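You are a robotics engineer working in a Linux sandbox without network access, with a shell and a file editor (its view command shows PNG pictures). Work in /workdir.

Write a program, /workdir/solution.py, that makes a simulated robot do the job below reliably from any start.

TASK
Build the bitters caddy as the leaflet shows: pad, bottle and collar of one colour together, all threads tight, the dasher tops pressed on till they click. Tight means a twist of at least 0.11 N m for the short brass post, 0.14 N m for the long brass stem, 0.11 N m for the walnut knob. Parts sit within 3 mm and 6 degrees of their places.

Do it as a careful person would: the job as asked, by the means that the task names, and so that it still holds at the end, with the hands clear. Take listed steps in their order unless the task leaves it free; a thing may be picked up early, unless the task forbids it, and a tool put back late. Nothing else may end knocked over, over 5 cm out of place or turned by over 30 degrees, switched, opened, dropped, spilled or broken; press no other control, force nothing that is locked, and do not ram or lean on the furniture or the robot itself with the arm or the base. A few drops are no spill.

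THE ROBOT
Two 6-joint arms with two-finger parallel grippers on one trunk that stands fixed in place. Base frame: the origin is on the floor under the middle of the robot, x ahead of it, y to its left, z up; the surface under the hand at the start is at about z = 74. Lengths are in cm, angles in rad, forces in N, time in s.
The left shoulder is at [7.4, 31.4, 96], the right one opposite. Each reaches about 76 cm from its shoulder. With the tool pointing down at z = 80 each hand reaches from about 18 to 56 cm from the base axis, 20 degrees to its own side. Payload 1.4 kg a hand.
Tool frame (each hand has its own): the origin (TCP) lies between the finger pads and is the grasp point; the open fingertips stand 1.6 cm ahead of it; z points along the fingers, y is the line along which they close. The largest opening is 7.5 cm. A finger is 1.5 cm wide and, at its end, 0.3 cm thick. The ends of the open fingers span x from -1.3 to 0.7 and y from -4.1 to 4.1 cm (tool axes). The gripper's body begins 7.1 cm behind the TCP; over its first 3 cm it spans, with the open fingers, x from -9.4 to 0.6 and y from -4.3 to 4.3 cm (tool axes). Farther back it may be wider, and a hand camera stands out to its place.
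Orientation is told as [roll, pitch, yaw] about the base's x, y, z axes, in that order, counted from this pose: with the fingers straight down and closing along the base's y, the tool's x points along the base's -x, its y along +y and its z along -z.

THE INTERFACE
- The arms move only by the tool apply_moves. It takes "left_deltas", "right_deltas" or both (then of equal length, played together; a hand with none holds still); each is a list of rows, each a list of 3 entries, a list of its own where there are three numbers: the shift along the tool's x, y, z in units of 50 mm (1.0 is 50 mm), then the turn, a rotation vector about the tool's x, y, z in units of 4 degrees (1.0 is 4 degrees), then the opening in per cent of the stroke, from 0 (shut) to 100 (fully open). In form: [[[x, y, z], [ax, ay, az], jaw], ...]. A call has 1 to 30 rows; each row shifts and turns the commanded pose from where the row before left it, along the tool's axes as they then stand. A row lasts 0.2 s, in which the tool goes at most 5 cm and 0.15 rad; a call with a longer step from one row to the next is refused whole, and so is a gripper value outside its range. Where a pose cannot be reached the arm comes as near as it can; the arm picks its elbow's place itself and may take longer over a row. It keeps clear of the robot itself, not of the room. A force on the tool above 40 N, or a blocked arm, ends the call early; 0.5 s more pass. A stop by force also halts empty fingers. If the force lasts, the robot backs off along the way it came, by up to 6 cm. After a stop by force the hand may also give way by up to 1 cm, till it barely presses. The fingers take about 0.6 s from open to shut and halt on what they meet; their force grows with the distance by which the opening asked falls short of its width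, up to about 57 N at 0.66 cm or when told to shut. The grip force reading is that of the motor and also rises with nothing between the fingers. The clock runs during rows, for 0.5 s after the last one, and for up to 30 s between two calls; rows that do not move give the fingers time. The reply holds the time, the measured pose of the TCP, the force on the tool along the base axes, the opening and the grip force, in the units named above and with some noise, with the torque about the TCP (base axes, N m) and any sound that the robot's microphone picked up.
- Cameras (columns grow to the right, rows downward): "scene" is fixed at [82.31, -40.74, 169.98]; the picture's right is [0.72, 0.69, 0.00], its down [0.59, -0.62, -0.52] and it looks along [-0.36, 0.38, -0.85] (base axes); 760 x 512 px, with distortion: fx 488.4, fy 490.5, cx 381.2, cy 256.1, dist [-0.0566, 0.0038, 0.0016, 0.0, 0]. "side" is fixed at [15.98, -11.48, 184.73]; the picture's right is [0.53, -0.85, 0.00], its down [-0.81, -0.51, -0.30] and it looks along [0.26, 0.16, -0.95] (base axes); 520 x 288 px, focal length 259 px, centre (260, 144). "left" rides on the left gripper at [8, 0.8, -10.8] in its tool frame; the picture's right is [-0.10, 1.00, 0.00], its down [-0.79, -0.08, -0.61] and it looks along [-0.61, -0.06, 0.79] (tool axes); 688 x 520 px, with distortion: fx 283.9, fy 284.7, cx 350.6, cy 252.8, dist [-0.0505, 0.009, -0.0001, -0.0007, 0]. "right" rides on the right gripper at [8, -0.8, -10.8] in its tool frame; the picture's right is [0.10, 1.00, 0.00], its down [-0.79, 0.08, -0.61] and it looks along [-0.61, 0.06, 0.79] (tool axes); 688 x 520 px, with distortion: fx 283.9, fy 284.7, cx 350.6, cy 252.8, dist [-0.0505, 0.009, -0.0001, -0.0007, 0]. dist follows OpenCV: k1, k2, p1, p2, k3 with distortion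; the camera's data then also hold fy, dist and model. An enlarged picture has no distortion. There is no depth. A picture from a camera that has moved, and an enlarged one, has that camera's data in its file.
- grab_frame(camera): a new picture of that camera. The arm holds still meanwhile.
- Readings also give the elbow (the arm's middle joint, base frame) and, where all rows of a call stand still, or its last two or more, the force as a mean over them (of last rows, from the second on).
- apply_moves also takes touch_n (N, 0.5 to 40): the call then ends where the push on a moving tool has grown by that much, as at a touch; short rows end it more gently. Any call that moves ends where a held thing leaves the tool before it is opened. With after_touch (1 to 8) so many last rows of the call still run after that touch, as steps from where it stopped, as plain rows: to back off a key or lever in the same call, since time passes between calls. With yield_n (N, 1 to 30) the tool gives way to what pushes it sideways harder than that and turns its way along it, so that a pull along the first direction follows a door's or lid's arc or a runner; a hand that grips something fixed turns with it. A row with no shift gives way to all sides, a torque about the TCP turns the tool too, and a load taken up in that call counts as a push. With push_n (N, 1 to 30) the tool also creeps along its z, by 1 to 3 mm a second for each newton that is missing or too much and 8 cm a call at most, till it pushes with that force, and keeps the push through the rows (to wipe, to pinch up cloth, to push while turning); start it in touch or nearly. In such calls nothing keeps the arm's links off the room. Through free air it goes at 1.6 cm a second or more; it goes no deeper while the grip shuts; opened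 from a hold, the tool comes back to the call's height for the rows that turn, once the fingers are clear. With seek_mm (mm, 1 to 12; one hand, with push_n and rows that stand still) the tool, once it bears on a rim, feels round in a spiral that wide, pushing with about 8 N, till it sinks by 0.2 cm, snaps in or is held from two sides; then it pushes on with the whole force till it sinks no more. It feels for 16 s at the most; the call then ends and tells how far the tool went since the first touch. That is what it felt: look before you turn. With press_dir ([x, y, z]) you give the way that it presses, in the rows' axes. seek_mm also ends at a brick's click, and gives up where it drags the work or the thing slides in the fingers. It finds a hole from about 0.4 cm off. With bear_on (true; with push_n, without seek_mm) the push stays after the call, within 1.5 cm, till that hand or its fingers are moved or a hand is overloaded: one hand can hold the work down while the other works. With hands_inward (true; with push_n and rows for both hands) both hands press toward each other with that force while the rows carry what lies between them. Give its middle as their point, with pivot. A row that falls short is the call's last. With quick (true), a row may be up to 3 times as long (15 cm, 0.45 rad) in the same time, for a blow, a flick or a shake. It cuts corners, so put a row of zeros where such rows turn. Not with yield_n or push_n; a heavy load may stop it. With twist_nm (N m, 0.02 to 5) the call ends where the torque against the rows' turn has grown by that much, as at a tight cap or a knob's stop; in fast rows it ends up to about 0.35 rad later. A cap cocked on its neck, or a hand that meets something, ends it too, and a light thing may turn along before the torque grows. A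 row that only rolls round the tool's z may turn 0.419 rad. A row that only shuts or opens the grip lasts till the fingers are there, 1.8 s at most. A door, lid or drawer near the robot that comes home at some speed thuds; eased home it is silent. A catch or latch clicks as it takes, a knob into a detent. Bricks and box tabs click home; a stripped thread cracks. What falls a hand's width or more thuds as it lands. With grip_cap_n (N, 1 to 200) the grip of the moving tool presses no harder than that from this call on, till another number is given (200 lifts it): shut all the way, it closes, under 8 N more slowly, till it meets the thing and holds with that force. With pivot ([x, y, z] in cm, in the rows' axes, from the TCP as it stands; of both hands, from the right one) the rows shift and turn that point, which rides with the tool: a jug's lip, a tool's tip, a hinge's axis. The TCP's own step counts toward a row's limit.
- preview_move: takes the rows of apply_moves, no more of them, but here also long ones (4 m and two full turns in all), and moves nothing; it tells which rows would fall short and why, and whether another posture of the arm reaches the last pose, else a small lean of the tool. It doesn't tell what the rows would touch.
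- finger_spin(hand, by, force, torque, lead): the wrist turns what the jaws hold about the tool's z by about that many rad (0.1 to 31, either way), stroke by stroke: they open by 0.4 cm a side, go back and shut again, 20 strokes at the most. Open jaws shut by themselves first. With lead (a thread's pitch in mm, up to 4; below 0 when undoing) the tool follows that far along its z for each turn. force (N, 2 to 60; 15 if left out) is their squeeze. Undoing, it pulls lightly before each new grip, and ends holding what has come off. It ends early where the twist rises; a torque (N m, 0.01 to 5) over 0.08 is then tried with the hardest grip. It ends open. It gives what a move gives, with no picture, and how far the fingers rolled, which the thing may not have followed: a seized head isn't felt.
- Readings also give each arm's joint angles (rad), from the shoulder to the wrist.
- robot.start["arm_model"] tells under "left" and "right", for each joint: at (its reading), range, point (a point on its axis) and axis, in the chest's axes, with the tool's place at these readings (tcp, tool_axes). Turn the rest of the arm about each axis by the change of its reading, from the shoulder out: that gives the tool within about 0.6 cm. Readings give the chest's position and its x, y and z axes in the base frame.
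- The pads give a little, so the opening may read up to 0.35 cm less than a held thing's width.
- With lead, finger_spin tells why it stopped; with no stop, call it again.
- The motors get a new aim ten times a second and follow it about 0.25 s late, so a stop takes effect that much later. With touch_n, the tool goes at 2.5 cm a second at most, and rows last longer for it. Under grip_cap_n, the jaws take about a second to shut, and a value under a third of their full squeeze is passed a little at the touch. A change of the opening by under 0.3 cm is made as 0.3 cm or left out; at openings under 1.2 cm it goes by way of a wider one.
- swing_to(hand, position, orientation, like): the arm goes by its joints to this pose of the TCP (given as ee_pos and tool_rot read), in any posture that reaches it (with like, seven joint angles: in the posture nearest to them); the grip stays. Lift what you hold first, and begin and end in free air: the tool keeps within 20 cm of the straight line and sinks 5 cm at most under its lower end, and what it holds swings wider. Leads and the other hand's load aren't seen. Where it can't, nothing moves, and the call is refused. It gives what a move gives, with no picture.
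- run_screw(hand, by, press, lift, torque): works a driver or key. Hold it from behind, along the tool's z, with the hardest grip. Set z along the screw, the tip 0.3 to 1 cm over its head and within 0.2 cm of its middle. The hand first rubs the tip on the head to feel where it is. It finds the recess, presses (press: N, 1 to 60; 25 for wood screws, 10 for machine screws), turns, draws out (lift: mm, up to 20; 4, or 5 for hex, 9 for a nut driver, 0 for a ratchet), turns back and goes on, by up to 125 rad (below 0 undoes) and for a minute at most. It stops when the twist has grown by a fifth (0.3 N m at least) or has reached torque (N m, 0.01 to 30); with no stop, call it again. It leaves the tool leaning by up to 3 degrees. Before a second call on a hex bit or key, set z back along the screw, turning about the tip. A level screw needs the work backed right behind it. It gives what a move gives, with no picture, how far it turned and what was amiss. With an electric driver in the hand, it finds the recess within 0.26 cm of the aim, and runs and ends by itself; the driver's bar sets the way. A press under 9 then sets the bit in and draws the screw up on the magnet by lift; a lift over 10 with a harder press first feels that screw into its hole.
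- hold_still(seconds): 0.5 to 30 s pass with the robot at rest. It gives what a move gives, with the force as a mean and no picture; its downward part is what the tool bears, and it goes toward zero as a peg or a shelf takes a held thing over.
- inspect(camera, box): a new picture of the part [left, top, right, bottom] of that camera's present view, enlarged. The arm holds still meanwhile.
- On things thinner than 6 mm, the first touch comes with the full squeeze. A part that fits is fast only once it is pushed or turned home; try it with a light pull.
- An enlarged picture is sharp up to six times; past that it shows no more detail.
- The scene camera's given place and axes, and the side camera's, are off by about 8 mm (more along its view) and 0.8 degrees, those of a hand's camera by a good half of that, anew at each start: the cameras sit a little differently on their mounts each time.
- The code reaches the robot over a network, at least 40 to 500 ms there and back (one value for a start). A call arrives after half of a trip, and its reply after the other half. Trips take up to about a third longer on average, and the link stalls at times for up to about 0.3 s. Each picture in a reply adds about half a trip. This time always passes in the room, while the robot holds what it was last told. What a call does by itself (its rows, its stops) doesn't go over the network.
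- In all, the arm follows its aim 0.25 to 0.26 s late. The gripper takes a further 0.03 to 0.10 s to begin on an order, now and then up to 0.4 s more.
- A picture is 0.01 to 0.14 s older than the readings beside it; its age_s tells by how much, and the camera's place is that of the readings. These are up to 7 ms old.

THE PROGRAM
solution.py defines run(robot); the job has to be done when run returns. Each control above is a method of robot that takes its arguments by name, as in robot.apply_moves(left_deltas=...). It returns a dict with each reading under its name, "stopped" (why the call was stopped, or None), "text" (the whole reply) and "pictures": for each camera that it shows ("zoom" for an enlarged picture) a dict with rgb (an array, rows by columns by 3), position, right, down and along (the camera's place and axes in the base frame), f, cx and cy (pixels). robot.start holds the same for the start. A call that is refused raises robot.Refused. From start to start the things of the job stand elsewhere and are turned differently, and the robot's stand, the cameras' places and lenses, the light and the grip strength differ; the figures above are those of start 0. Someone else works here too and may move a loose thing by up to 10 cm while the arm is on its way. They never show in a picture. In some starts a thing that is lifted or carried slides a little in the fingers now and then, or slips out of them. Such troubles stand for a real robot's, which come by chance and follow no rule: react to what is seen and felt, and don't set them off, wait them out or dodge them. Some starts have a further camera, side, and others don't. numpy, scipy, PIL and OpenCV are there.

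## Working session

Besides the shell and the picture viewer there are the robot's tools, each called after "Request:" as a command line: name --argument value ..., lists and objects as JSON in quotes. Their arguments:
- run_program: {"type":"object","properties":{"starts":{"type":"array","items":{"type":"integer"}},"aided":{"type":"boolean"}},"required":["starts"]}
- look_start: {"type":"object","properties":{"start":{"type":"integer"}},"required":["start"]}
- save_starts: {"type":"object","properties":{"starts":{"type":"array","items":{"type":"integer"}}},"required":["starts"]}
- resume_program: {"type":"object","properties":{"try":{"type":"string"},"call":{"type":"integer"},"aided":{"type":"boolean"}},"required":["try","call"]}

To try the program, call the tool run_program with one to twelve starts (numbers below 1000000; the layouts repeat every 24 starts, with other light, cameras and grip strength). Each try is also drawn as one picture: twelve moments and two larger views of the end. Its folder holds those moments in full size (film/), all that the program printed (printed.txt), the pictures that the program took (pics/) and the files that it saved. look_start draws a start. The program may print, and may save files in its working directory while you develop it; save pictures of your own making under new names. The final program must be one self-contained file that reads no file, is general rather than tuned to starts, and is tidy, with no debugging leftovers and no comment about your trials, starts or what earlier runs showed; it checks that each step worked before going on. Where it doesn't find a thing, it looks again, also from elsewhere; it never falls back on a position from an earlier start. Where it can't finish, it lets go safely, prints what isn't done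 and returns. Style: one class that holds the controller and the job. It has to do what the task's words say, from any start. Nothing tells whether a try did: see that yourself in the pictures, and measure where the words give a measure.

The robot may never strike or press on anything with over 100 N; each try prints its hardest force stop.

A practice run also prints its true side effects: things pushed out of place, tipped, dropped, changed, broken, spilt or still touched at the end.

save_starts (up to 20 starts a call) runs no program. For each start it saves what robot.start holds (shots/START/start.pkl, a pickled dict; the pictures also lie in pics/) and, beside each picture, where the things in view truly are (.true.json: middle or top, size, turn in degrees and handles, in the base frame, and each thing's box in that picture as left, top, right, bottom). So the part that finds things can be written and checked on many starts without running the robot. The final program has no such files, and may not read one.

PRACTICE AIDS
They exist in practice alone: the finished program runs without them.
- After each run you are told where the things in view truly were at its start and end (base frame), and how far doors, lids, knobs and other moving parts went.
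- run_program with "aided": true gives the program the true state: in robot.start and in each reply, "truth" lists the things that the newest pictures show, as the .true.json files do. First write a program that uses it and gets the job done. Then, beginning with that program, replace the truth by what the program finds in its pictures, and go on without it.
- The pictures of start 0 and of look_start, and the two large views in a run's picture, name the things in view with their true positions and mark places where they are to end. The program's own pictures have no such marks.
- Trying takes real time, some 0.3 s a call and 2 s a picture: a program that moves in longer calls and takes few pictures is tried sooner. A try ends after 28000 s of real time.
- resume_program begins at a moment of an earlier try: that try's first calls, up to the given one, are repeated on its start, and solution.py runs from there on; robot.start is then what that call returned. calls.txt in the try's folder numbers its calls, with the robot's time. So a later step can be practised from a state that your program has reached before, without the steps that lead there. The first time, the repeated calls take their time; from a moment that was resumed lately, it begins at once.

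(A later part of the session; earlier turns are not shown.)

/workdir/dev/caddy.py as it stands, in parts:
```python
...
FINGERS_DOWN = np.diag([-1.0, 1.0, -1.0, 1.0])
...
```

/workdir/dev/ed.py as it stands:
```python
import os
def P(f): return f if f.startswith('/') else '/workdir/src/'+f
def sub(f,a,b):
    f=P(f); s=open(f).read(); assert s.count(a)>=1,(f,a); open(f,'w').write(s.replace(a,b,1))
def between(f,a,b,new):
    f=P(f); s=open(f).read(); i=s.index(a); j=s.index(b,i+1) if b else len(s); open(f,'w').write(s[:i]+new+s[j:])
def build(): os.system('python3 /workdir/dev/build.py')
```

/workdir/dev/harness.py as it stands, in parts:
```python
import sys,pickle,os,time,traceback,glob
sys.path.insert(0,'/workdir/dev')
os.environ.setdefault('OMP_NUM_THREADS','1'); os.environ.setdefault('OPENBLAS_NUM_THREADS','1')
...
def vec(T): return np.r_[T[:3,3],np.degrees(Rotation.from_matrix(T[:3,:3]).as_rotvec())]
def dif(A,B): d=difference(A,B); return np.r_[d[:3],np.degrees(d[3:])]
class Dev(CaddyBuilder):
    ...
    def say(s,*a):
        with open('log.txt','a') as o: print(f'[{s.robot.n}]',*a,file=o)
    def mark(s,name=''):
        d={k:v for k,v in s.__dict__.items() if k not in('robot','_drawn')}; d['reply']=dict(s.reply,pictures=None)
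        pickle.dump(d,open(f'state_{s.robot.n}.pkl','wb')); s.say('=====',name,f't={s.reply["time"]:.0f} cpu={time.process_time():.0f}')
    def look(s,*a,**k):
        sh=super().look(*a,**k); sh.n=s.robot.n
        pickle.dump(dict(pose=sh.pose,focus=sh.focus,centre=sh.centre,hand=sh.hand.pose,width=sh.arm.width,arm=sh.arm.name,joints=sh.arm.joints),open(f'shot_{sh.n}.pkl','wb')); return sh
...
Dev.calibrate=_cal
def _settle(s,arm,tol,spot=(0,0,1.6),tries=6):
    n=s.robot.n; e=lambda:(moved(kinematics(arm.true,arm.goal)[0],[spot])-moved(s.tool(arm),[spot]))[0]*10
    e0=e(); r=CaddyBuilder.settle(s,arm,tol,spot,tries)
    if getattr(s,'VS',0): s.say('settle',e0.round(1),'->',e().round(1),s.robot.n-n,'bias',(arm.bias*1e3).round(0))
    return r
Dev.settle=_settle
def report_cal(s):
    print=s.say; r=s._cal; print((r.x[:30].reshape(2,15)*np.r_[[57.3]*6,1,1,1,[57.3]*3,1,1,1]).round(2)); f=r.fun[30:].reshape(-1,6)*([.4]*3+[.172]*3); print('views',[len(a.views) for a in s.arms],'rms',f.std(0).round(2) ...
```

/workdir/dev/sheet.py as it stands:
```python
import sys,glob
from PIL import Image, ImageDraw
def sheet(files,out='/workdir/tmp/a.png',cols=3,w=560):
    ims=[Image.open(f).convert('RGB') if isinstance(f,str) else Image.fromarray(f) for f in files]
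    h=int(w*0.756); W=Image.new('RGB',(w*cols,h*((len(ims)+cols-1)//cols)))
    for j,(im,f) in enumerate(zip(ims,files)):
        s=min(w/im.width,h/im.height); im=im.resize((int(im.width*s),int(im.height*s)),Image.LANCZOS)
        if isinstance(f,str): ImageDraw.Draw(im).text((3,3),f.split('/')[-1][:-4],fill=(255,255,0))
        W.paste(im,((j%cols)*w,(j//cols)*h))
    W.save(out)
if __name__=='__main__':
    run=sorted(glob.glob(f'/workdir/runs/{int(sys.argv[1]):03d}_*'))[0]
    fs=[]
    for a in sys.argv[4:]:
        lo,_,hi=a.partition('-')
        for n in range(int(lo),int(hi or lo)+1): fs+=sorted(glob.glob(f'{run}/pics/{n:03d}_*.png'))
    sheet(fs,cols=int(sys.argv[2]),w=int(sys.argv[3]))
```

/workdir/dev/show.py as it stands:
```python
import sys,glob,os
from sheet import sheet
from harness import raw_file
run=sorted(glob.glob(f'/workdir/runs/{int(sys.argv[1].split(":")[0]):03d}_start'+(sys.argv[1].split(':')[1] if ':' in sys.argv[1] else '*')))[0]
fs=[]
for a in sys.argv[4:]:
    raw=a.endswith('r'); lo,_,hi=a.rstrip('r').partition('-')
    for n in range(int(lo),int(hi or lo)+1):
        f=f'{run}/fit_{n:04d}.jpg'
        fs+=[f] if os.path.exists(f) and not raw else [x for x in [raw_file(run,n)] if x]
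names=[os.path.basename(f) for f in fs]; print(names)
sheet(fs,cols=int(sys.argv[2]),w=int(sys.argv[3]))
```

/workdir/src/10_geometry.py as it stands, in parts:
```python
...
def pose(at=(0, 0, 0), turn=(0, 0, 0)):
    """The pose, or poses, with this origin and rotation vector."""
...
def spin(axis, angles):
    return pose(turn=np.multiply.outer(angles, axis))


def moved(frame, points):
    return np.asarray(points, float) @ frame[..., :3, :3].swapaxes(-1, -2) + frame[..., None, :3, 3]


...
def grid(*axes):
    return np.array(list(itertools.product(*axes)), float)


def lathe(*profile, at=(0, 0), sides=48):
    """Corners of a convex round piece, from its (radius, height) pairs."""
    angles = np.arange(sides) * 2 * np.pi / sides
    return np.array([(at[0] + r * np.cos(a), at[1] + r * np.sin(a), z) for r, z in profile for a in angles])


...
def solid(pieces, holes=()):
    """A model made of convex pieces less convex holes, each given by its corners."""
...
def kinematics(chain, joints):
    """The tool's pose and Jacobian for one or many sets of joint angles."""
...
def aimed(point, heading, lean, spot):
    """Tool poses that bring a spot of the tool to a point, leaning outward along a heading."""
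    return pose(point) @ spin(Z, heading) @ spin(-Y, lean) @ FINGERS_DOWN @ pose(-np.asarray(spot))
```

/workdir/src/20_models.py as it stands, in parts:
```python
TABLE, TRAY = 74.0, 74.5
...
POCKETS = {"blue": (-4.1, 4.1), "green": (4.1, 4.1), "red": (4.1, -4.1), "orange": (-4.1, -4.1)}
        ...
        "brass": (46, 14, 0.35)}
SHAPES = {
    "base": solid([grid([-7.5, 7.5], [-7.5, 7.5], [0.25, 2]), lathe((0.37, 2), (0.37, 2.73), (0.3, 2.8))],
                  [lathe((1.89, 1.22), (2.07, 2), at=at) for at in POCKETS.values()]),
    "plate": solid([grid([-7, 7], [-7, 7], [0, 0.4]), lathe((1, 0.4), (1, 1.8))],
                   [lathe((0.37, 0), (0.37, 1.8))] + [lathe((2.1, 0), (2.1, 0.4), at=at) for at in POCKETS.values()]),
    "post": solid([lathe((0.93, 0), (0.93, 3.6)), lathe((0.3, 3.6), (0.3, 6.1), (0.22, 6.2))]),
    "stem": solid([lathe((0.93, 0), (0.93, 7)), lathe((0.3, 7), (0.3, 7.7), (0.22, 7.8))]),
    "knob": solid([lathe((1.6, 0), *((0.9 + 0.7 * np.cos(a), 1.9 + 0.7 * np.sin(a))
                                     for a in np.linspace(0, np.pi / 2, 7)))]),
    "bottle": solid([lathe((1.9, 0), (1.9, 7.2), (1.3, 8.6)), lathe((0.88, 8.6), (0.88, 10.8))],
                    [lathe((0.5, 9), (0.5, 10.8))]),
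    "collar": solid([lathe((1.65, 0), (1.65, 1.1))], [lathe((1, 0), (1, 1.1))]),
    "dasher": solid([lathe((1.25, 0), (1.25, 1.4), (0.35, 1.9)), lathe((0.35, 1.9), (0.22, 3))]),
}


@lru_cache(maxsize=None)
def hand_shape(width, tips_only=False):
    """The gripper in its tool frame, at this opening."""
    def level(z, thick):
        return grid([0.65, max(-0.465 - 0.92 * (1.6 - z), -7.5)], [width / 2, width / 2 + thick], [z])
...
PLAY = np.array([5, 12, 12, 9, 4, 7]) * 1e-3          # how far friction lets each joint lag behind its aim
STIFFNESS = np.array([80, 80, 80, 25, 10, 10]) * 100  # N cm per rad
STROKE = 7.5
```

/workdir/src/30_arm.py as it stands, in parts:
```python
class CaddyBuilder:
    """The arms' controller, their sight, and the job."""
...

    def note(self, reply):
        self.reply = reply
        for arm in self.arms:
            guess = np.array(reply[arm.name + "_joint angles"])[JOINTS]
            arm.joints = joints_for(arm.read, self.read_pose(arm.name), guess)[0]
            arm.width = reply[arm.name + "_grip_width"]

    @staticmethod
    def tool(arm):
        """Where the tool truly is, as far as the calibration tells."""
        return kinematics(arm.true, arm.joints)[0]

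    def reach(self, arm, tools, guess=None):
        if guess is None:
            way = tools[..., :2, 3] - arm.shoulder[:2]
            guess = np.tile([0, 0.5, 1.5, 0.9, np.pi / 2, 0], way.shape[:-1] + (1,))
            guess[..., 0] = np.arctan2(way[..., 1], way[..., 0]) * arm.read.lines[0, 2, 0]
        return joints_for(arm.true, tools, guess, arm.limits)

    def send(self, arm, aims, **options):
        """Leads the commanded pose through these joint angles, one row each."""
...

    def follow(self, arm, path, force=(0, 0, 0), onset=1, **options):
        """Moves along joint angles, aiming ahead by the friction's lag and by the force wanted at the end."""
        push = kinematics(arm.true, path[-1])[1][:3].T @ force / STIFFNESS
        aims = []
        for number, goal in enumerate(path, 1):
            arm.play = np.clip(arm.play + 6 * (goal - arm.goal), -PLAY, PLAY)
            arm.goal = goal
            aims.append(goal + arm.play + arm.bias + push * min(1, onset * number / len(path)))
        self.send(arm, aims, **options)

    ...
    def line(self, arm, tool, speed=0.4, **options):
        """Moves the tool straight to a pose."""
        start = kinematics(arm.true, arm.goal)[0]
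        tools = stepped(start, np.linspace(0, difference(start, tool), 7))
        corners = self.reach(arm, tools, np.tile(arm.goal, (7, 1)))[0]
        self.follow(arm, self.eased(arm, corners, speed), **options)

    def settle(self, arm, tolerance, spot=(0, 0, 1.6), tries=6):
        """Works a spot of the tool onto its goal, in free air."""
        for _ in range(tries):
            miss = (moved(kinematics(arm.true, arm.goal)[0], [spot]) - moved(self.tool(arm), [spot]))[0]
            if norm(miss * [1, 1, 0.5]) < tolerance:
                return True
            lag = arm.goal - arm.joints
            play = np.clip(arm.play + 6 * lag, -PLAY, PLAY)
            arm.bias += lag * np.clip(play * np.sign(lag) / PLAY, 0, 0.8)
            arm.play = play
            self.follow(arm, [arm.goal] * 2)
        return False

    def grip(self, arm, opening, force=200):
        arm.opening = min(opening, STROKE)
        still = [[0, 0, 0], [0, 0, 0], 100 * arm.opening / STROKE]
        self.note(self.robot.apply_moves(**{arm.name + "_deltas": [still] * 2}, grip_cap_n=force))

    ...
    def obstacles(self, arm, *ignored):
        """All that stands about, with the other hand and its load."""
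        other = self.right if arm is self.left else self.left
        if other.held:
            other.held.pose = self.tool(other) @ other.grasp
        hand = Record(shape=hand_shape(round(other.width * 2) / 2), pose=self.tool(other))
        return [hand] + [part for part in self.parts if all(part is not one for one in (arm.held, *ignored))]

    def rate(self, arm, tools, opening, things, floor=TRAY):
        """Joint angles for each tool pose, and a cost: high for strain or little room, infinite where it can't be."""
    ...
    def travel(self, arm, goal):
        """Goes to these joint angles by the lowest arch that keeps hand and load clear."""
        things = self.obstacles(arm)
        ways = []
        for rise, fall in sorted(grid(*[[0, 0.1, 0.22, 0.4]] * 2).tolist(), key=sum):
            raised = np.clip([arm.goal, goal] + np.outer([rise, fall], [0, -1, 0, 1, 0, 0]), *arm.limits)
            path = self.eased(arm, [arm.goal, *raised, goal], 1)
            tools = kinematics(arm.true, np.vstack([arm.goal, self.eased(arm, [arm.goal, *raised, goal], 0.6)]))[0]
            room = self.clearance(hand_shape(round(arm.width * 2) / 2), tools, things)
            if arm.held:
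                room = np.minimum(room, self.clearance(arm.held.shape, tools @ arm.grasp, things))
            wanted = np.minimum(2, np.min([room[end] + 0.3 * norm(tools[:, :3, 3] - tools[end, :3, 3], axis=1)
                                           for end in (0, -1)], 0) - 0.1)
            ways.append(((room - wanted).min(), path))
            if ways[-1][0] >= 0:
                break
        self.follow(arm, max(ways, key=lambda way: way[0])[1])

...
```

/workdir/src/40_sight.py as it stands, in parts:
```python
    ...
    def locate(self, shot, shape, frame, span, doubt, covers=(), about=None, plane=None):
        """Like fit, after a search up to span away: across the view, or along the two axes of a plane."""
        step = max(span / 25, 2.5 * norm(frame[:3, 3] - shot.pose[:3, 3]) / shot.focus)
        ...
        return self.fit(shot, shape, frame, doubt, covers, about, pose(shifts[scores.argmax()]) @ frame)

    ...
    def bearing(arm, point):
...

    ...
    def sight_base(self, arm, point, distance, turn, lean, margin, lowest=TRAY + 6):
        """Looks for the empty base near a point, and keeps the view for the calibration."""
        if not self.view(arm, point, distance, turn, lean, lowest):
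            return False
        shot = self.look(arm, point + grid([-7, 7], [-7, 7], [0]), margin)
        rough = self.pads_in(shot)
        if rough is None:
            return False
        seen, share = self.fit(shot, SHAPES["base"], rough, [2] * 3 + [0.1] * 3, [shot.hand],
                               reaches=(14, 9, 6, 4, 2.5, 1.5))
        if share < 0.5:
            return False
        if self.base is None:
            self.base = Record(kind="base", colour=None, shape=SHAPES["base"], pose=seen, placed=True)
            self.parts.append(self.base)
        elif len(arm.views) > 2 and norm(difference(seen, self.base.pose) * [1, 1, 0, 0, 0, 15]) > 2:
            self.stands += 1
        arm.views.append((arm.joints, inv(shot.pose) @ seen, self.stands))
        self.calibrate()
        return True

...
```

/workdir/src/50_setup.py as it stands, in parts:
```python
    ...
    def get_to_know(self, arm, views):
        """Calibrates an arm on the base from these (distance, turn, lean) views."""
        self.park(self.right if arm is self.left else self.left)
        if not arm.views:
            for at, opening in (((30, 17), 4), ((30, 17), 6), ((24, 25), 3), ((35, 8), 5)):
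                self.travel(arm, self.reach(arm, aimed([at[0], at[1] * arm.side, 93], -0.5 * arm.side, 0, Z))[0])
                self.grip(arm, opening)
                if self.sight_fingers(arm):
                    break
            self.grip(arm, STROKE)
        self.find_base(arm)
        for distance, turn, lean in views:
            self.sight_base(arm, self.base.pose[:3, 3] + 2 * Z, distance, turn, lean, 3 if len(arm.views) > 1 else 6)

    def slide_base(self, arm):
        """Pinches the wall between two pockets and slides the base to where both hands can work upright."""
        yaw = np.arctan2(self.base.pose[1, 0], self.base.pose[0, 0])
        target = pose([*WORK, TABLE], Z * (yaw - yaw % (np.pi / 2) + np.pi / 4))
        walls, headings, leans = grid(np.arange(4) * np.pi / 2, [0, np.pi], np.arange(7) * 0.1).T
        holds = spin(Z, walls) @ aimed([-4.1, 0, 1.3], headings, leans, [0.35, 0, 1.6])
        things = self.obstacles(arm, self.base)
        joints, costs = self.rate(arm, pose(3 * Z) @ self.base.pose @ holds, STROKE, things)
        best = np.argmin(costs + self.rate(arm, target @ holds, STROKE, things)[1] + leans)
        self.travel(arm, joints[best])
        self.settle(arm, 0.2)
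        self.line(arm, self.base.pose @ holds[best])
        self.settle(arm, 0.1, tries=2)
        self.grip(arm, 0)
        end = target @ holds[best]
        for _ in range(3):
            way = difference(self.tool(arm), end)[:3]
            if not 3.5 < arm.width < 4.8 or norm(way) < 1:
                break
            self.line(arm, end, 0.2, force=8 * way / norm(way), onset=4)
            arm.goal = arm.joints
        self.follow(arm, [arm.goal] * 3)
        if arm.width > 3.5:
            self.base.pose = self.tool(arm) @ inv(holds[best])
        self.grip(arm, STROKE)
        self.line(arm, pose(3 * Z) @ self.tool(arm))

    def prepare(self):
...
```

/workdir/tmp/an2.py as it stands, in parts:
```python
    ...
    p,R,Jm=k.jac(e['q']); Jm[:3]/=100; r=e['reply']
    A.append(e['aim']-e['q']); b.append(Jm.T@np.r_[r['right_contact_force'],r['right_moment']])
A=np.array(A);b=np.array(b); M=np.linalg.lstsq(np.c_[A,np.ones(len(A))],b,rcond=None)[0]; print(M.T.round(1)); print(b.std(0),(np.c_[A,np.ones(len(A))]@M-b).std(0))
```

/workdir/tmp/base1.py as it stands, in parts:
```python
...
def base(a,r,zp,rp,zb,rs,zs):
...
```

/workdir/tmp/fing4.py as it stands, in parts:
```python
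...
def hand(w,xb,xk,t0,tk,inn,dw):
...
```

View /workdir/tmp/a.png

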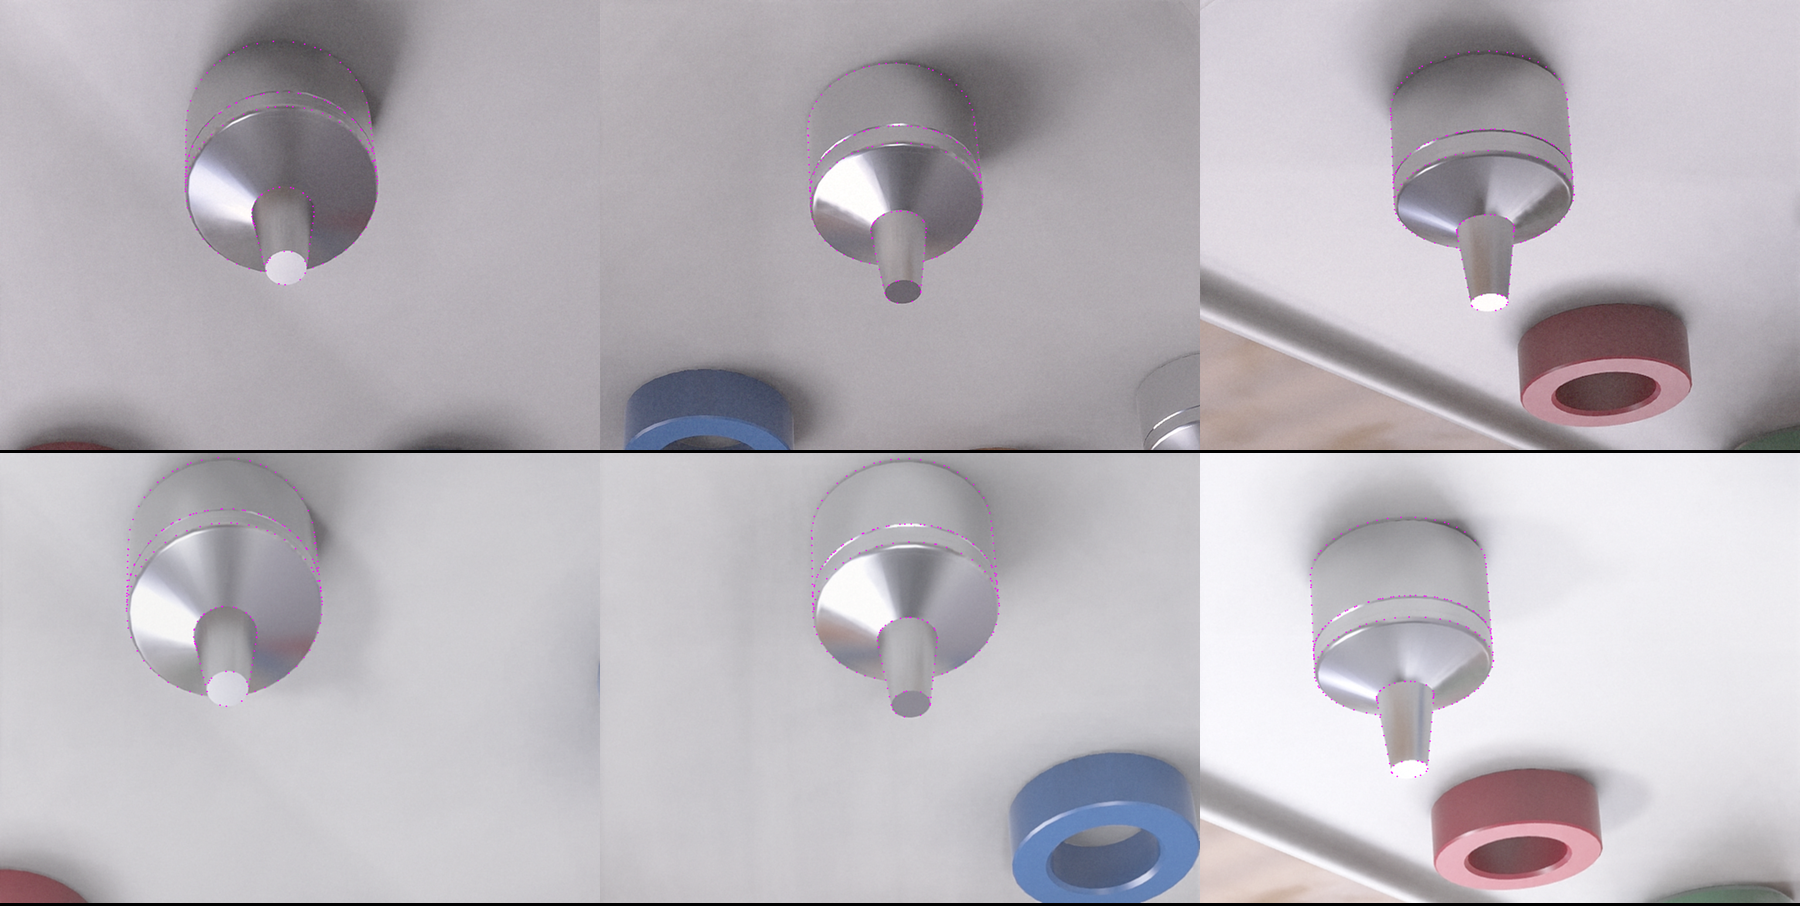

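```bash
cd /workdir; cat > tmp/e.py <<'E'
import sys; sys.path.insert(0,'/workdir/dev')
from ed import *
between('20_models.py','SHAPES = {','\n\n@lru_cache','''SHAPES = {
    "base": solid([grid([-7.5, 7.5], [-7.5, 7.5], [0.25, 2]), lathe((0.4, 2), (0.4, 2.62), (0.3, 2.8))],
                  [lathe((1.89, 1.22), (2.07, 2), at=at) for at in POCKETS.values()]),
    "plate": solid([grid([-7, 7], [-7, 7], [0, 0.4]), lathe((1.18, 0.4), (1.18, 1.8))],
                   [lathe((0.44, 0), (0.44, 1.8))] + [lathe((2.13, 0), (2.13, 0.4), at=at) for at in POCKETS.values()]),
    "post": solid([lathe((0.94, 0), (0.94, 3.6)), lathe((0.4, 3.6), (0.4, 6.02), (0.3, 6.2))]),
    "stem": solid([lathe((0.95, 0), (0.95, 7)), lathe((0.4, 7), (0.4, 7.62), (0.3, 7.8))]),
    "knob": solid([lathe((1.6, 0), *((0.9 + 0.7 * np.cos(a), 1.9 + 0.7 * np.sin(a))
                                     for a in np.linspace(0, np.pi / 2, 7)))]),
    "bottle": solid([lathe((1.99, 0), (1.99, 6.8), (1.3, 8.4)), lathe((0.9, 8.4), (0.9, 10.8))],
                    [lathe((0.54, 8.5), (0.54, 10.8))]),
    "collar": solid([lathe((1.64, 0), (1.64, 1.1))], [lathe((1.06, 0), (1.06, 1.1))]),
    "dasher": solid([lathe((1.25, 0), (1.25, 1.18)), lathe((1.25, 1.18), (1.25, 1.49), (0.4, 1.9)),
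                     lathe((0.4, 1.9), (0.25, 3))]),
}
# Where each kind of part is held: the height on its axis, its width there, and the squeeze in N.
HOLDS = {"post": (2.3, 1.87, 35), "bottle": (9.6, 1.8, 45), "plate": (1.25, 2.36, 55), "stem": (5.6, 1.9, 35),
         "collar": (0.85, 3.28, 25), "dasher": (0.95, 2.5, 55), "knob": (1.2, 3.2, 35)}
PAD = np.array([0.05, 0, 1.1])  # the spot between the fingertips that holds things
''')
between('20_models.py','STIFFNESS =','STROKE','''SHAKE = np.array([3, 13, -10, 5, 7, 7]) * 1e-3        # a to and fro of the aims that just overcomes that friction
STIFFNESS = np.array([80, 80, 80, 25, 10, 10]) * 100  # N cm per rad
''')
between('30_arm.py','    def follow(','    @staticmethod\n    def eased','''    def follow(self, arm, path, force=(0, 0, 0), onset=1, shake=None, **options):
        """Moves along joint angles, aiming ahead by the force wanted at the end and by the friction's lag.

        With a shake, given for the first and last row, the aims go to and fro so that no joint sticks.
        """
        push = kinematics(arm.true, path[-1])[1][:3].T @ force / STIFFNESS
        aims = []
        for number, goal in enumerate(path):
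            share = (number + 1) / len(path)
            arm.play = np.clip(arm.play + 6 * (goal - arm.goal), -PLAY, PLAY) * (shake is None)
            ahead = arm.play if shake is None else SHAKE * np.interp(share, [0, 1], shake) * (-1) ** number
            arm.goal = goal
            aims.append(goal + ahead + arm.bias + push * min(1, onset * share))
        self.send(arm, aims, **options)

''')
between('30_arm.py','    def settle(','    def grip(','''    def settle(self, arm, rounds=1):
        """Lets the arm come to rest in free air, and learns how far it sags there."""
        for number in range(rounds):
            self.follow(arm, [arm.goal] * 14, shake=(3.2, 0))
            arm.bias = arm.bias + (arm.goal - arm.joints) / (1 + 0.6 * number)

''')
sub('30_arm.py','''        things = self.obstacles(arm)
        ways = []''','''        if arm.adrift:
            turn = Rotation.from_matrix((arm.command @ FINGERS_DOWN)[:3, :3]).as_euler("xyz")
            self.note(self.robot.swing_to(hand=arm.name, position=arm.command[:3, 3].tolist(), orientation=turn.tolist(),
                                          like=self.reply[arm.name + "_joint angles"]))
            arm.adrift = False
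        things = self.obstacles(arm)
        ways = []''')
sub('50_setup.py','''        self.settle(arm, 0.2)
        self.line(arm, self.base.pose @ holds[best])
        self.settle(arm, 0.1, tries=2)
''','''        self.settle(arm)
        self.line(arm, self.base.pose @ holds[best])
''')
sub('50_setup.py','''        self.grip(arm, STROKE)
        self.line(arm, pose(3 * Z) @ self.tool(arm))
''','''        self.stands += 1
        self.grip(arm, STROKE)
        self.line(arm, pose(3 * Z) @ self.tool(arm))
''')
sub('40_sight.py','''        elif len(arm.views) > 2 and norm''','''        elif len(arm.views) > 2 and arm.views[-1][2] == self.stands and norm''')
between('/workdir/dev/harness.py','def _settle(','def report_cal','''def _settle(s,arm,rounds=1):
    e=lambda:(moved(kinematics(arm.true,arm.goal)[0],[PAD])-moved(s.tool(arm),[PAD]))[0]*10
    e0=e(); r=CaddyBuilder.settle(s,arm,rounds)
    if getattr(s,'VS',0): s.say('settle',e0.round(1),'->',e().round(1),'bias',(arm.bias*1e3).round(0))
    return r
Dev.settle=_settle
KINDS={'post':'post','stem':'stem','knob':'knob','plate':'plate','bottle':'bottle','collar':'collar','top':'dasher'}
def true_parts(truth):
    out=[]
    for t in truth:
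        w=t['name'].split(); k=KINDS.get(w[-1])
        if k:
            T=pose([*t['centre'][:2],t['foot_top_z'][0]],Z*np.radians(t['yaw']))
            out.append(Record(kind=k,colour=w[0] if w[0] in POCKETS else None,shape=SHAPES[k],pose=T,placed=False,t=t))
    return out
''')
open(P('60_handling.py'),'w').write('''
    # ---- Handling ----

    def covers(self, shot, part):
        return [shot.hand] + [other for other in self.parts if other is not part]

    def sight_part(self, shot, part, span, doubt):
        """Corrects the pose of a part that isn't held, and tells whether the picture shows it."""
        seen, share = self.locate(shot, part.shape, part.pose, span, doubt, self.covers(shot, part), plane=np.eye(3)[:2])
        if share > 0.3:
            part.pose = seen
        return share > 0.3

    def sight_held(self, shot):
        """Corrects how the part sits in the fingers, and tells whether the picture shows it."""
        arm, part, tool = shot.arm, shot.arm.held, shot.hand.pose
        doubt = [0.15, 0.04, 0.15, 0.006, 0.04, 0.04 if part.kind == "plate" else 0.006]
        seen, share = self.locate(shot, part.shape, tool @ arm.grasp, 0.5, doubt, [shot.hand], tool @ pose(PAD),
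                                  tool[:3, [0, 2]].T)
        if share > 0.3:
            arm.grasp = inv(tool) @ seen
        part.pose = tool @ arm.grasp
        return share > 0.3

    def best_hold(self, arm, part, lean_wanted):
        """The hand's pose, in the part's frame, that is easiest to reach and leans about as wanted."""
        height, width, _ = HOLDS[part.kind]
        point = moved(part.pose, [height * Z])[0]
        headings = self.bearing(arm, point) + np.arange(-6, 7) * 0.25
        if part.kind == "plate":
            headings = np.arctan2(part.pose[1, 0], part.pose[0, 0]) + np.arange(4) * np.pi / 2
        headings, leans = grid(headings, np.arange(10) * 0.09).T
        tools = aimed(point, headings, leans, PAD)
        things, floor = self.obstacles(arm, part), part.pose[2, 3] - 0.7
        costs = sum(self.rate(arm, pose(rise * Z) @ tools, round(width + 1.6, 1), things, floor)[1] for rise in (0, 4))
        costs += 2 * abs(leans - lean_wanted)
        if not np.isfinite(costs.min()):
            raise RuntimeError(f"no hand can get at the {part.kind}")
        return inv(part.pose) @ tools[costs.argmin()]

    def pick(self, arm, part, lean_wanted=0.0):
        _, width, squeeze = HOLDS[part.kind]
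        hold = self.best_hold(arm, part, lean_wanted)
        self.grip(arm, width + 1.6)
        self.travel(arm, self.reach(arm, pose(4 * Z) @ part.pose @ hold)[0])
        self.settle(arm)
        shot = self.look(arm, moved(part.pose, part.shape.cloud), 1.5)
        if not self.sight_part(shot, part, 1.5, [1, 1, 0.25, 0.01, 0.01, 0.05 if part.kind == "plate" else 0.001]):
            return False
        self.line(arm, pose(1.5 * Z) @ part.pose @ hold)
        self.line(arm, part.pose @ hold, 0.08, shake=(2, 0.7))
        self.grip(arm, 0, squeeze)
        if abs(arm.width - width + 0.15) > 0.35:
            self.grip(arm, width + 1.6)
            self.line(arm, pose(4 * Z) @ part.pose @ hold)
            return False
        arm.held, arm.grasp = part, inv(self.tool(arm)) @ part.pose
        arm.grasp = pose(-Y * moved(arm.grasp, [HOLDS[part.kind][0] * Z])[0, 1]) @ arm.grasp
        self.line(arm, pose(3.5 * Z) @ part.pose @ hold, 0.2)
        return True

    def let_go(self, arm):
        part = arm.held
        part.pose = self.tool(arm) @ arm.grasp
        arm.goal = arm.joints
        self.follow(arm, [arm.goal] * 8, shake=(2, 0))
        self.grip(arm, arm.width + 1.2)
        arm.held = None
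        self.line(arm, pose(4 * Z) @ self.tool(arm), 0.2)

    def hover(self, arm, target, host):
        """Brings the held part over a pose, at its easiest turn, and returns that pose as the camera sees it."""
        part = arm.held
        turns = spin(Z, np.arange(4) * np.pi / 2 if part.kind == "plate" else np.arange(24) * np.pi / 12)
        things, opening = self.obstacles(arm), round(arm.width + 1.2, 1)
        costs = sum(self.rate(arm, pose(rise * Z) @ target @ turns @ inv(arm.grasp), opening, things, TABLE)[1]
                    for rise in (0, 3))
        return target @ turns[costs.argmin()]
''')
build()
E
python3 tmp/e.py; cat > solution.py <<'E'
import sys; sys.path.insert(0,'/workdir/dev')
from harness import *
def run(robot):
    d=Dev(robot); d.VS=1; truth=robot.start['truth']
    d.prepare(); report_cal(d); d.parts+=true_parts(truth); d.mark('prepared')
    arm=d.right; post=[p for p in d.parts if p.kind=='post'][0]
    T=post.pose; d.say('pick',d.pick(arm,post),dif(T,post.pose),arm.width,vec(arm.grasp))
    g=arm.grasp; sh=d.look(arm,moved(d.tool(arm)@arm.grasp,post.shape.cloud),1); d.say(d.sight_held(sh),dif(g,arm.grasp))
    T=d.hover(arm,d.base.pose@pose(2.8*Z),d.base)
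    d.travel(arm,d.reach(arm,pose(2*Z)@T@inv(arm.grasp))[0]); d.settle(arm,2)
    B=d.base.pose; g=arm.grasp
    sh=d.look(arm,np.vstack([moved(d.tool(arm)@arm.grasp,post.shape.cloud),moved(B,grid([-4,4],[-4,4],[2]))]),1); d.say(d.sight_held(sh),dif(g,arm.grasp))
    d.say(d.sight_part(sh,d.base,.5,[.3,.3,.3,.01,.01,.02]),dif(B,d.base.pose))
    d.mark('hover')
E
```

```text
(no output)
```

Request:
run_program --starts '[10]' --aided true

```text
start 10: the program ran to its end; ended at 155 s after 71 calls; force stops 0; side effects: bc post is still touched; picture: runs/017_start10/film.png
truly, at the start (base frame, cm): marble caddy base middle [45.3, 10.0, 75.4], turned -147.0 degrees; walnut gallery plate middle [58.3, -26.1, 75.4], turned -90.0 degrees; orange bitters bottle middle [61.3, 38.3, 79.9], turned -90.0 degrees; orange neck collar middle [50.6, 44.4, 75.0], turned 18.0 degrees; red bitters bottle middle [61.3, 50.7, 79.9], turned -90.0 degrees; red neck collar middle [52.8, 32.1, 75.0], turned -90.0 degrees; green bitters bottle middle [61.3, 32.1, 79.9], turned -90.0 degrees; green neck collar middle [52.8, 50.7, 75.0], turned -90.0 degrees; blue bitters bottle middle [61.3, 44.5, 79.9], turned -90.0 degrees; blue neck collar middle [52.8, 38.3, 75.0], turned -90.0 degrees; short brass post middle [56.8, -38.1, 77.6], turned -90.0 degrees; long brass stem middle [62.3, -38.1, 78.4], turned -90.0 degrees; walnut knob middle [46.3, -38.6, 75.8], turned -90.0 degrees; steel dasher top middle [45.3, 44.5, 76.0], turned -90.0 degrees; steel dasher top middle [45.3, 35.2, 76.0], turned -90.0 degrees; steel dasher top middle [44.9, -28.4, 76.0], turned -116.0 degrees
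truly, at the end (base frame, cm): marble caddy base middle [31.4, 0.6, 75.4], turned -134.0 degrees; walnut gallery plate middle [58.3, -26.1, 75.4], turned -90.0 degrees; orange bitters bottle middle [61.3, 38.3, 79.9], turned -90.0 degrees; orange neck collar middle [50.6, 44.4, 75.0], turned 18.0 degrees; red bitters bottle middle [61.3, 50.7, 79.9], turned -90.0 degrees; red neck collar middle [52.8, 32.1, 75.0], turned -90.0 degrees; green bitters bottle middle [61.3, 32.1, 79.9], turned -90.0 degrees; green neck collar middle [52.8, 50.7, 75.0], turned -90.0 degrees; blue bitters bottle middle [61.3, 44.5, 79.9], turned -90.0 degrees; blue neck collar middle [52.8, 38.3, 75.0], turned -90.0 degrees; short brass post middle [31.2, 0.4, 82.0], turned -29.0 degrees; long brass stem middle [62.3, -38.1, 78.4], turned -90.0 degrees; walnut knob middle [46.3, -38.6, 75.8], turned -90.0 degrees; steel dasher top middle [45.3, 44.5, 76.0], turned -90.0 degrees; steel dasher top middle [45.3, 35.2, 76.0], turned -90.0 degrees; steel dasher top middle [44.9, -28.4, 76.0], turned -116.0 degrees
```

```bash
cd /workdir; cat runs/017_start10/log.txt; cat runs/017_start10/printed.txt; tail -16 runs/017_start10/trace.txt; cd dev; python3 show.py 17 3 600 60-71
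```

```text
[13] settle [-0.1  1.8 -2.2] -> [2.7 0.2 1.6] bias [-2. -3. -3. -3.  3. -3.]
[58] [[-0.65 -0.19  0.68 -1.21  1.36  2.16 -0.03 -0.13  0.13  0.19  0.26  0.06 -0.03 -0.02  0.01]
 [-0.66 -0.14  0.66 -2.24 -1.36  0.76  0.03  0.13  0.16 -0.09  0.34 -0.06  0.01  0.02  0.  ]]
[58] views [9, 6] rms [0.44 0.59 0.81 0.17 0.1  0.14] max [1.07 1.48 1.78 0.37 0.28 0.34] base [  32.243    0.825   74.      -0.      -0.    -133.471]
[58] ===== prepared t=123 cpu=6
[61] settle [-0.2  1.  -0.2] -> [-0.4  0.3 -0.3] bias [ 0. -0.  1.  0. -0.  2.]
[66] pick True [ 0.674  0.041 -0.226 -0.386  0.302 -0.   ] 1.79 [   0.799   -0.004    3.716  108.513 -127.448  -15.158]
[67] True [-0.076  0.038  0.104  0.01   0.631 -0.008]
[70] settle [3.9 3.6 5.8] -> [ 0.2  0.6 -0.6] bias [ 1. -9. -4. -2. -1. -2.]
[71] True [-0.015 -0.006  0.02   0.063 -0.014 -0.01 ]
[71] True [ 0.045 -0.009  0.001  0.155 -0.062 -0.272]
[71] ===== hover t=154 cpu=7
48 apply r 17 t 100.2 [30.73, 0.89, 91.03] [0.024, 0.037, 2.187] w 7.5 0.1 F [3.7, 4.3, 0.8] [0.0, 0.04, -0.05]
50 apply r 30 t 107.6 [32.37, 0.24, 91.24] [-0.038, -0.005, -0.344] w 7.5 0.0 F [-0.4, 1.3, -0.5] [-0.06, 0.0, 0.04]
51 apply r 3 t 109.0 [32.73, 0.31, 91.25] [-0.038, -0.005, -0.403] w 7.5 0.1 F [-1.7, -0.3, -0.4] [-0.03, 0.01, 0.07]
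53 apply r 19 t 114.2 [27.51, -4.04, 86.59] [-0.037, -0.62, 0.899] w 7.5 0.1 F [2.7, 2.9, -0.1] [-0.04, 0.07, -0.08]
55 apply r 11 t 117.6 [31.2, -2.28, 88.16] [-0.005, -0.307, 1.585] w 7.5 0.0 F [-4.1, -2.6, -1.4] [0.04, -0.07, -0.05]
57 apply r 19 t 122.8 [29.26, 0.38, 88.03] [-0.045, -0.339, 0.202] w 7.5 0.0 F [-2.0, -6.9, -1.4] [0.07, 0.03, 0.09]
59 apply r 2 t 125.0 [29.27, 0.39, 88.05] [-0.045, -0.337, 0.204] w 3.5 0.0 F [-2.23, -4.87, -1.03] [0.06, 0.01, 0.04]
60 apply r 21 t 130.1 [55.92, -38.05, 81.85] [-0.028, -0.245, -0.134] w 3.5 0.0 F [-7.2, 0.8, 0.5] [-0.02, 0.05, -0.05]
61 apply r 14 t 133.6 [55.94, -37.98, 81.87] [-0.028, -0.241, -0.131] w 3.5 0.0 F [-2.4, -0.7, -0.6] [0.0, 0.0, 0.02]
63 apply r 4 t 135.6 [56.76, -37.75, 79.18] [-0.031, -0.235, -0.131] w 3.5 0.0 F [-9.2, 0.3, 0.8] [0.03, 0.06, 0.03]
64 apply r 8 t 138.0 [56.69, -37.87, 78.14] [-0.031, -0.243, -0.131] w 3.5 0.1 F [3.3, -0.1, 0.3] [0.03, 0.04, -0.02]
65 apply r 2 t 139.7 [56.61, -37.93, 78.03] [-0.033, -0.241, -0.133] w 1.79 32.9 F [1.75, -0.24, 0.48] [0.0, 0.03, 0.02]
66 apply r 8 t 142.1 [56.17, -37.83, 80.3] [-0.031, -0.215, -0.132] w 1.79 33.2 F [-0.3, 0.0, -3.2] [0.03, -0.05, 0.03]
68 apply r 20 t 147.2 [31.28, -0.4, 82.05] [-0.021, -0.239, 0.939] w 1.79 32.5 F [6.3, 6.0, -3.6] [-0.05, 0.12, 0.07]
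69 apply r 14 t 150.8 [31.43, -0.3, 82.13] [-0.022, -0.239, 0.936] w 1.79 33.3 F [0.7, 0.9, -0.7] [0.02, 0.03, 0.03]
70 apply r 14 t 154.3 [31.63, -0.12, 82.68] [-0.023, -0.255, 0.934] w 1.79 32.6 F [1.1, 2.2, -0.7] [-0.07, 0.02, -0.05]
['fit_0062.jpg', 'fit_0067.jpg', 'fit_0071.jpg']
```

View /workdir/tmp/a.png

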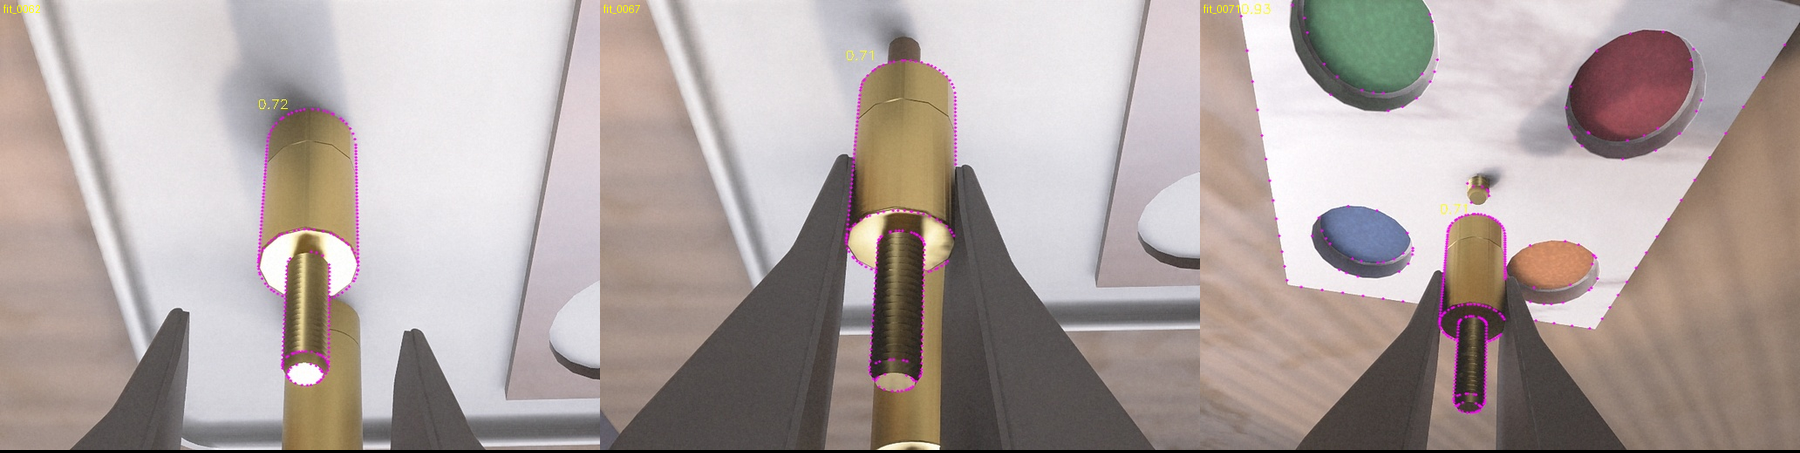

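```bash
cd /workdir; cat > solution.py <<'E'
import sys; sys.path.insert(0,'/workdir/dev')
from harness import *
def run(robot):
    d=Dev(robot,(17,71)); d.VS=1; arm=d.right; post=arm.held
    T=d.hover(arm,d.base.pose@pose(2.8*Z),d.base); G=inv(arm.grasp)
    def rep(n):
        e=dif(T,d.tool(arm)@arm.grasp); d.say(n,'mm',(e[:3]*10).round(1),'deg',e[3:].round(1),'M',d.reply['right_moment'],'lag',((arm.goal+arm.bias-arm.joints)*1e3).round(0))
    d.line(arm,pose(.3*Z)@T@G,.1,shake=(2,1)); rep('above')
    for f in (0,2,4):
        d.line(arm,pose(-.1*Z)@T@G,.1); d.follow(arm,[arm.goal]*8,force=-f*Z,onset=99,shake=(2,.5)); rep(f'push {f}')
    for w in (X,Y,-X,-Y):
        d.follow(arm,[arm.goal]*6,force=-4*Z+2*w,onset=99,shake=(1.5,.5)); rep(f'side {w}')
    sh=d.look(arm,np.vstack([moved(d.tool(arm)@arm.grasp,post.shape.cloud),moved(d.base.pose,grid([-2,2],[-2,2],[2]))]),.5); g=arm.grasp; B=d.base.pose
    d.say(d.sight_held(sh),dif(g,arm.grasp)); d.say(d.sight_part(sh,d.base,.5,[.3,.3,.3,.01,.01,.02]),dif(B,d.base.pose))
    for a in np.arange(1,6)*.3:
        d.line(arm,pose(-.1*Z)@T@spin(Z,-a)@G,.3,force=-4*Z,onset=99); rep(f'turn {a:.1f}')
    sh=d.look(arm,np.vstack([moved(d.tool(arm)@arm.grasp,post.shape.cloud),moved(d.base.pose,grid([-2,2],[-2,2],[2]))]),.5); g=arm.grasp; B=d.base.pose
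    d.say(d.sight_held(sh),dif(g,arm.grasp)); d.say(d.sight_part(sh,d.base,.5,[.3,.3,.3,.01,.01,.02]),dif(B,d.base.pose))
    d.mark('turned')
E
```

```text
(no output)
```

Request:
resume_program --try "017_start10" --call 71 --aided true

```text
start 10: the program ran to its end; ended at 193 s after 18 calls; force stops 0; side effects: bc post is still touched; picture: runs/018_start10/film.png
truly, at the start (base frame, cm): marble caddy base middle [45.3, 10.0, 75.4], turned -147.0 degrees; walnut gallery plate middle [58.3, -26.1, 75.4], turned -90.0 degrees; orange bitters bottle middle [61.3, 38.3, 79.9], turned -90.0 degrees; orange neck collar middle [50.6, 44.4, 75.0], turned 18.0 degrees; red bitters bottle middle [61.3, 50.7, 79.9], turned -90.0 degrees; red neck collar middle [52.8, 32.1, 75.0], turned -90.0 degrees; green bitters bottle middle [61.3, 32.1, 79.9], turned -90.0 degrees; green neck collar middle [52.8, 50.7, 75.0], turned -90.0 degrees; blue bitters bottle middle [61.3, 44.5, 79.9], turned -90.0 degrees; blue neck collar middle [52.8, 38.3, 75.0], turned -90.0 degrees; short brass post middle [56.8, -38.1, 77.6], turned -90.0 degrees; long brass stem middle [62.3, -38.1, 78.4], turned -90.0 degrees; walnut knob middle [46.3, -38.6, 75.8], turned -90.0 degrees; steel dasher top middle [45.3, 44.5, 76.0], turned -90.0 degrees; steel dasher top middle [45.3, 35.2, 76.0], turned -90.0 degrees; steel dasher top middle [44.9, -28.4, 76.0], turned -116.0 degrees
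truly, at the end (base frame, cm): marble caddy base middle [31.3, 0.6, 75.4], turned -134.0 degrees; walnut gallery plate middle [58.3, -26.1, 75.4], turned -90.0 degrees; orange bitters bottle middle [61.3, 38.3, 79.9], turned -90.0 degrees; orange neck collar middle [50.6, 44.4, 75.0], turned 18.0 degrees; red bitters bottle middle [61.3, 50.7, 79.9], turned -90.0 degrees; red neck collar middle [52.8, 32.1, 75.0], turned -90.0 degrees; green bitters bottle middle [61.3, 32.1, 79.9], turned -90.0 degrees; green neck collar middle [52.8, 50.7, 75.0], turned -90.0 degrees; blue bitters bottle middle [61.3, 44.5, 79.9], turned -90.0 degrees; blue neck collar middle [52.8, 38.3, 75.0], turned -90.0 degrees; short brass post middle [31.3, 0.6, 79.5], turned -115.0 degrees; long brass stem middle [62.3, -38.1, 78.4], turned -90.0 degrees; walnut knob middle [46.3, -38.6, 75.8], turned -90.0 degrees; steel dasher top middle [45.3, 44.5, 76.0], turned -90.0 degrees; steel dasher top middle [45.3, 35.2, 76.0], turned -90.0 degrees; steel dasher top middle [44.9, -28.4, 76.0], turned -116.0 degrees
```

```bash
cd /workdir; cat runs/018_*/log.txt; cat runs/018_*/printed.txt; cd dev; python3 show.py 18 2 700 72-100
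```

```text
[72] above mm [0.  0.8 8.1] deg [ 0.4 -0.3  0.5] M [-0.05, 0.04, -0.05] lag [ 0.  7. -8. -5.  2.  5.]
[74] push 0 mm [-0.9  0.4 -1.2] deg [ 0.2 -0.2  0.4] M [-0.05, -0.04, 0.02] lag [ -2.  -4. -12.   6.  -0.   3.]
[76] push 2 mm [-0.9  1.  -2.1] deg [ 0.2 -0.1  0.2] M [0.06, -0.07, 0.03] lag [ -2.  -8. -11.   8.   0.  -2.]
[78] push 4 mm [ 0.5  1.4 -5.5] deg [ 0.4 -0.1  0.3] M [-0.02, -0.11, -0.08] lag [  1. -17. -12.  20.   3.   2.]
[79] side [1. 0. 0.] mm [ 1.5  0.9 -5.3] deg [ 0.3 -0.4  0.2] M [-0.04, 0.02, -0.02] lag [  1. -15. -15.  25.  -1.   2.]
[80] side [0. 1. 0.] mm [-0.2  2.5 -5.3] deg [ 0.6 -0.1  0.4] M [-0.02, -0.12, -0.07] lag [ -1. -16. -14.  24.   6.   2.]
[81] side [-1. -0. -0.] mm [-0.5  2.2 -5.3] deg [ 0.5 -0.1  0.3] M [-0.06, -0.11, -0.1] lag [ -1. -16. -13.  21.   5.   0.]
[82] side [-0. -1. -0.] mm [ 0.9  0.9 -5.2] deg [ 0.2 -0.4  0.1] M [0.11, -0.06, -0.09] lag [ -1. -16. -12.  20.  -3.  -0.]
[83] True [ 0.068  0.013 -0.024 -0.155  1.531  0.039]
[83] True [-0.033 -0.132  0.007 -0.242 -0.115  0.042]
[84] turn 0.3 mm [-0.9  1.8 -5.4] deg [ -0.7   1.2 -16.5] M [0.16, -0.06, 0.1] lag [ -3. -19.  -8.  17.   2.   6.]
[85] turn 0.6 mm [-0.8  1.5 -5.4] deg [ -0.6   1.5 -33.7] M [0.08, -0.13, 0.04] lag [ -1. -21.  -5.  13.   3.   8.]
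[86] turn 0.9 mm [-0.6  1.  -5.4] deg [ -0.5   1.8 -50.7] M [0.01, -0.02, 0.08] lag [  1. -19.  -7.  14.   4.  12.]
[87] turn 1.2 mm [-0.5  0.5 -5.6] deg [ -0.3   1.8 -68.1] M [0.0, -0.01, 0.06] lag [  1. -18.  -9.  14.   1.   9.]
[88] turn 1.5 mm [-1.5 -0.4 -5.5] deg [ -0.6   1.9 -85.7] M [0.07, 0.12, 0.08] lag [  1. -22.  -2.   0.  -0.   3.]
[89] True [-0.038  0.008  0.023 -0.171 -0.634  0.057]
[89] True [-0.169  0.091 -0.009 -0.166  0.281  0.362]
[89] ===== turned t=193 cpu=1
['fit_0083.jpg', 'fit_0089.jpg']
```

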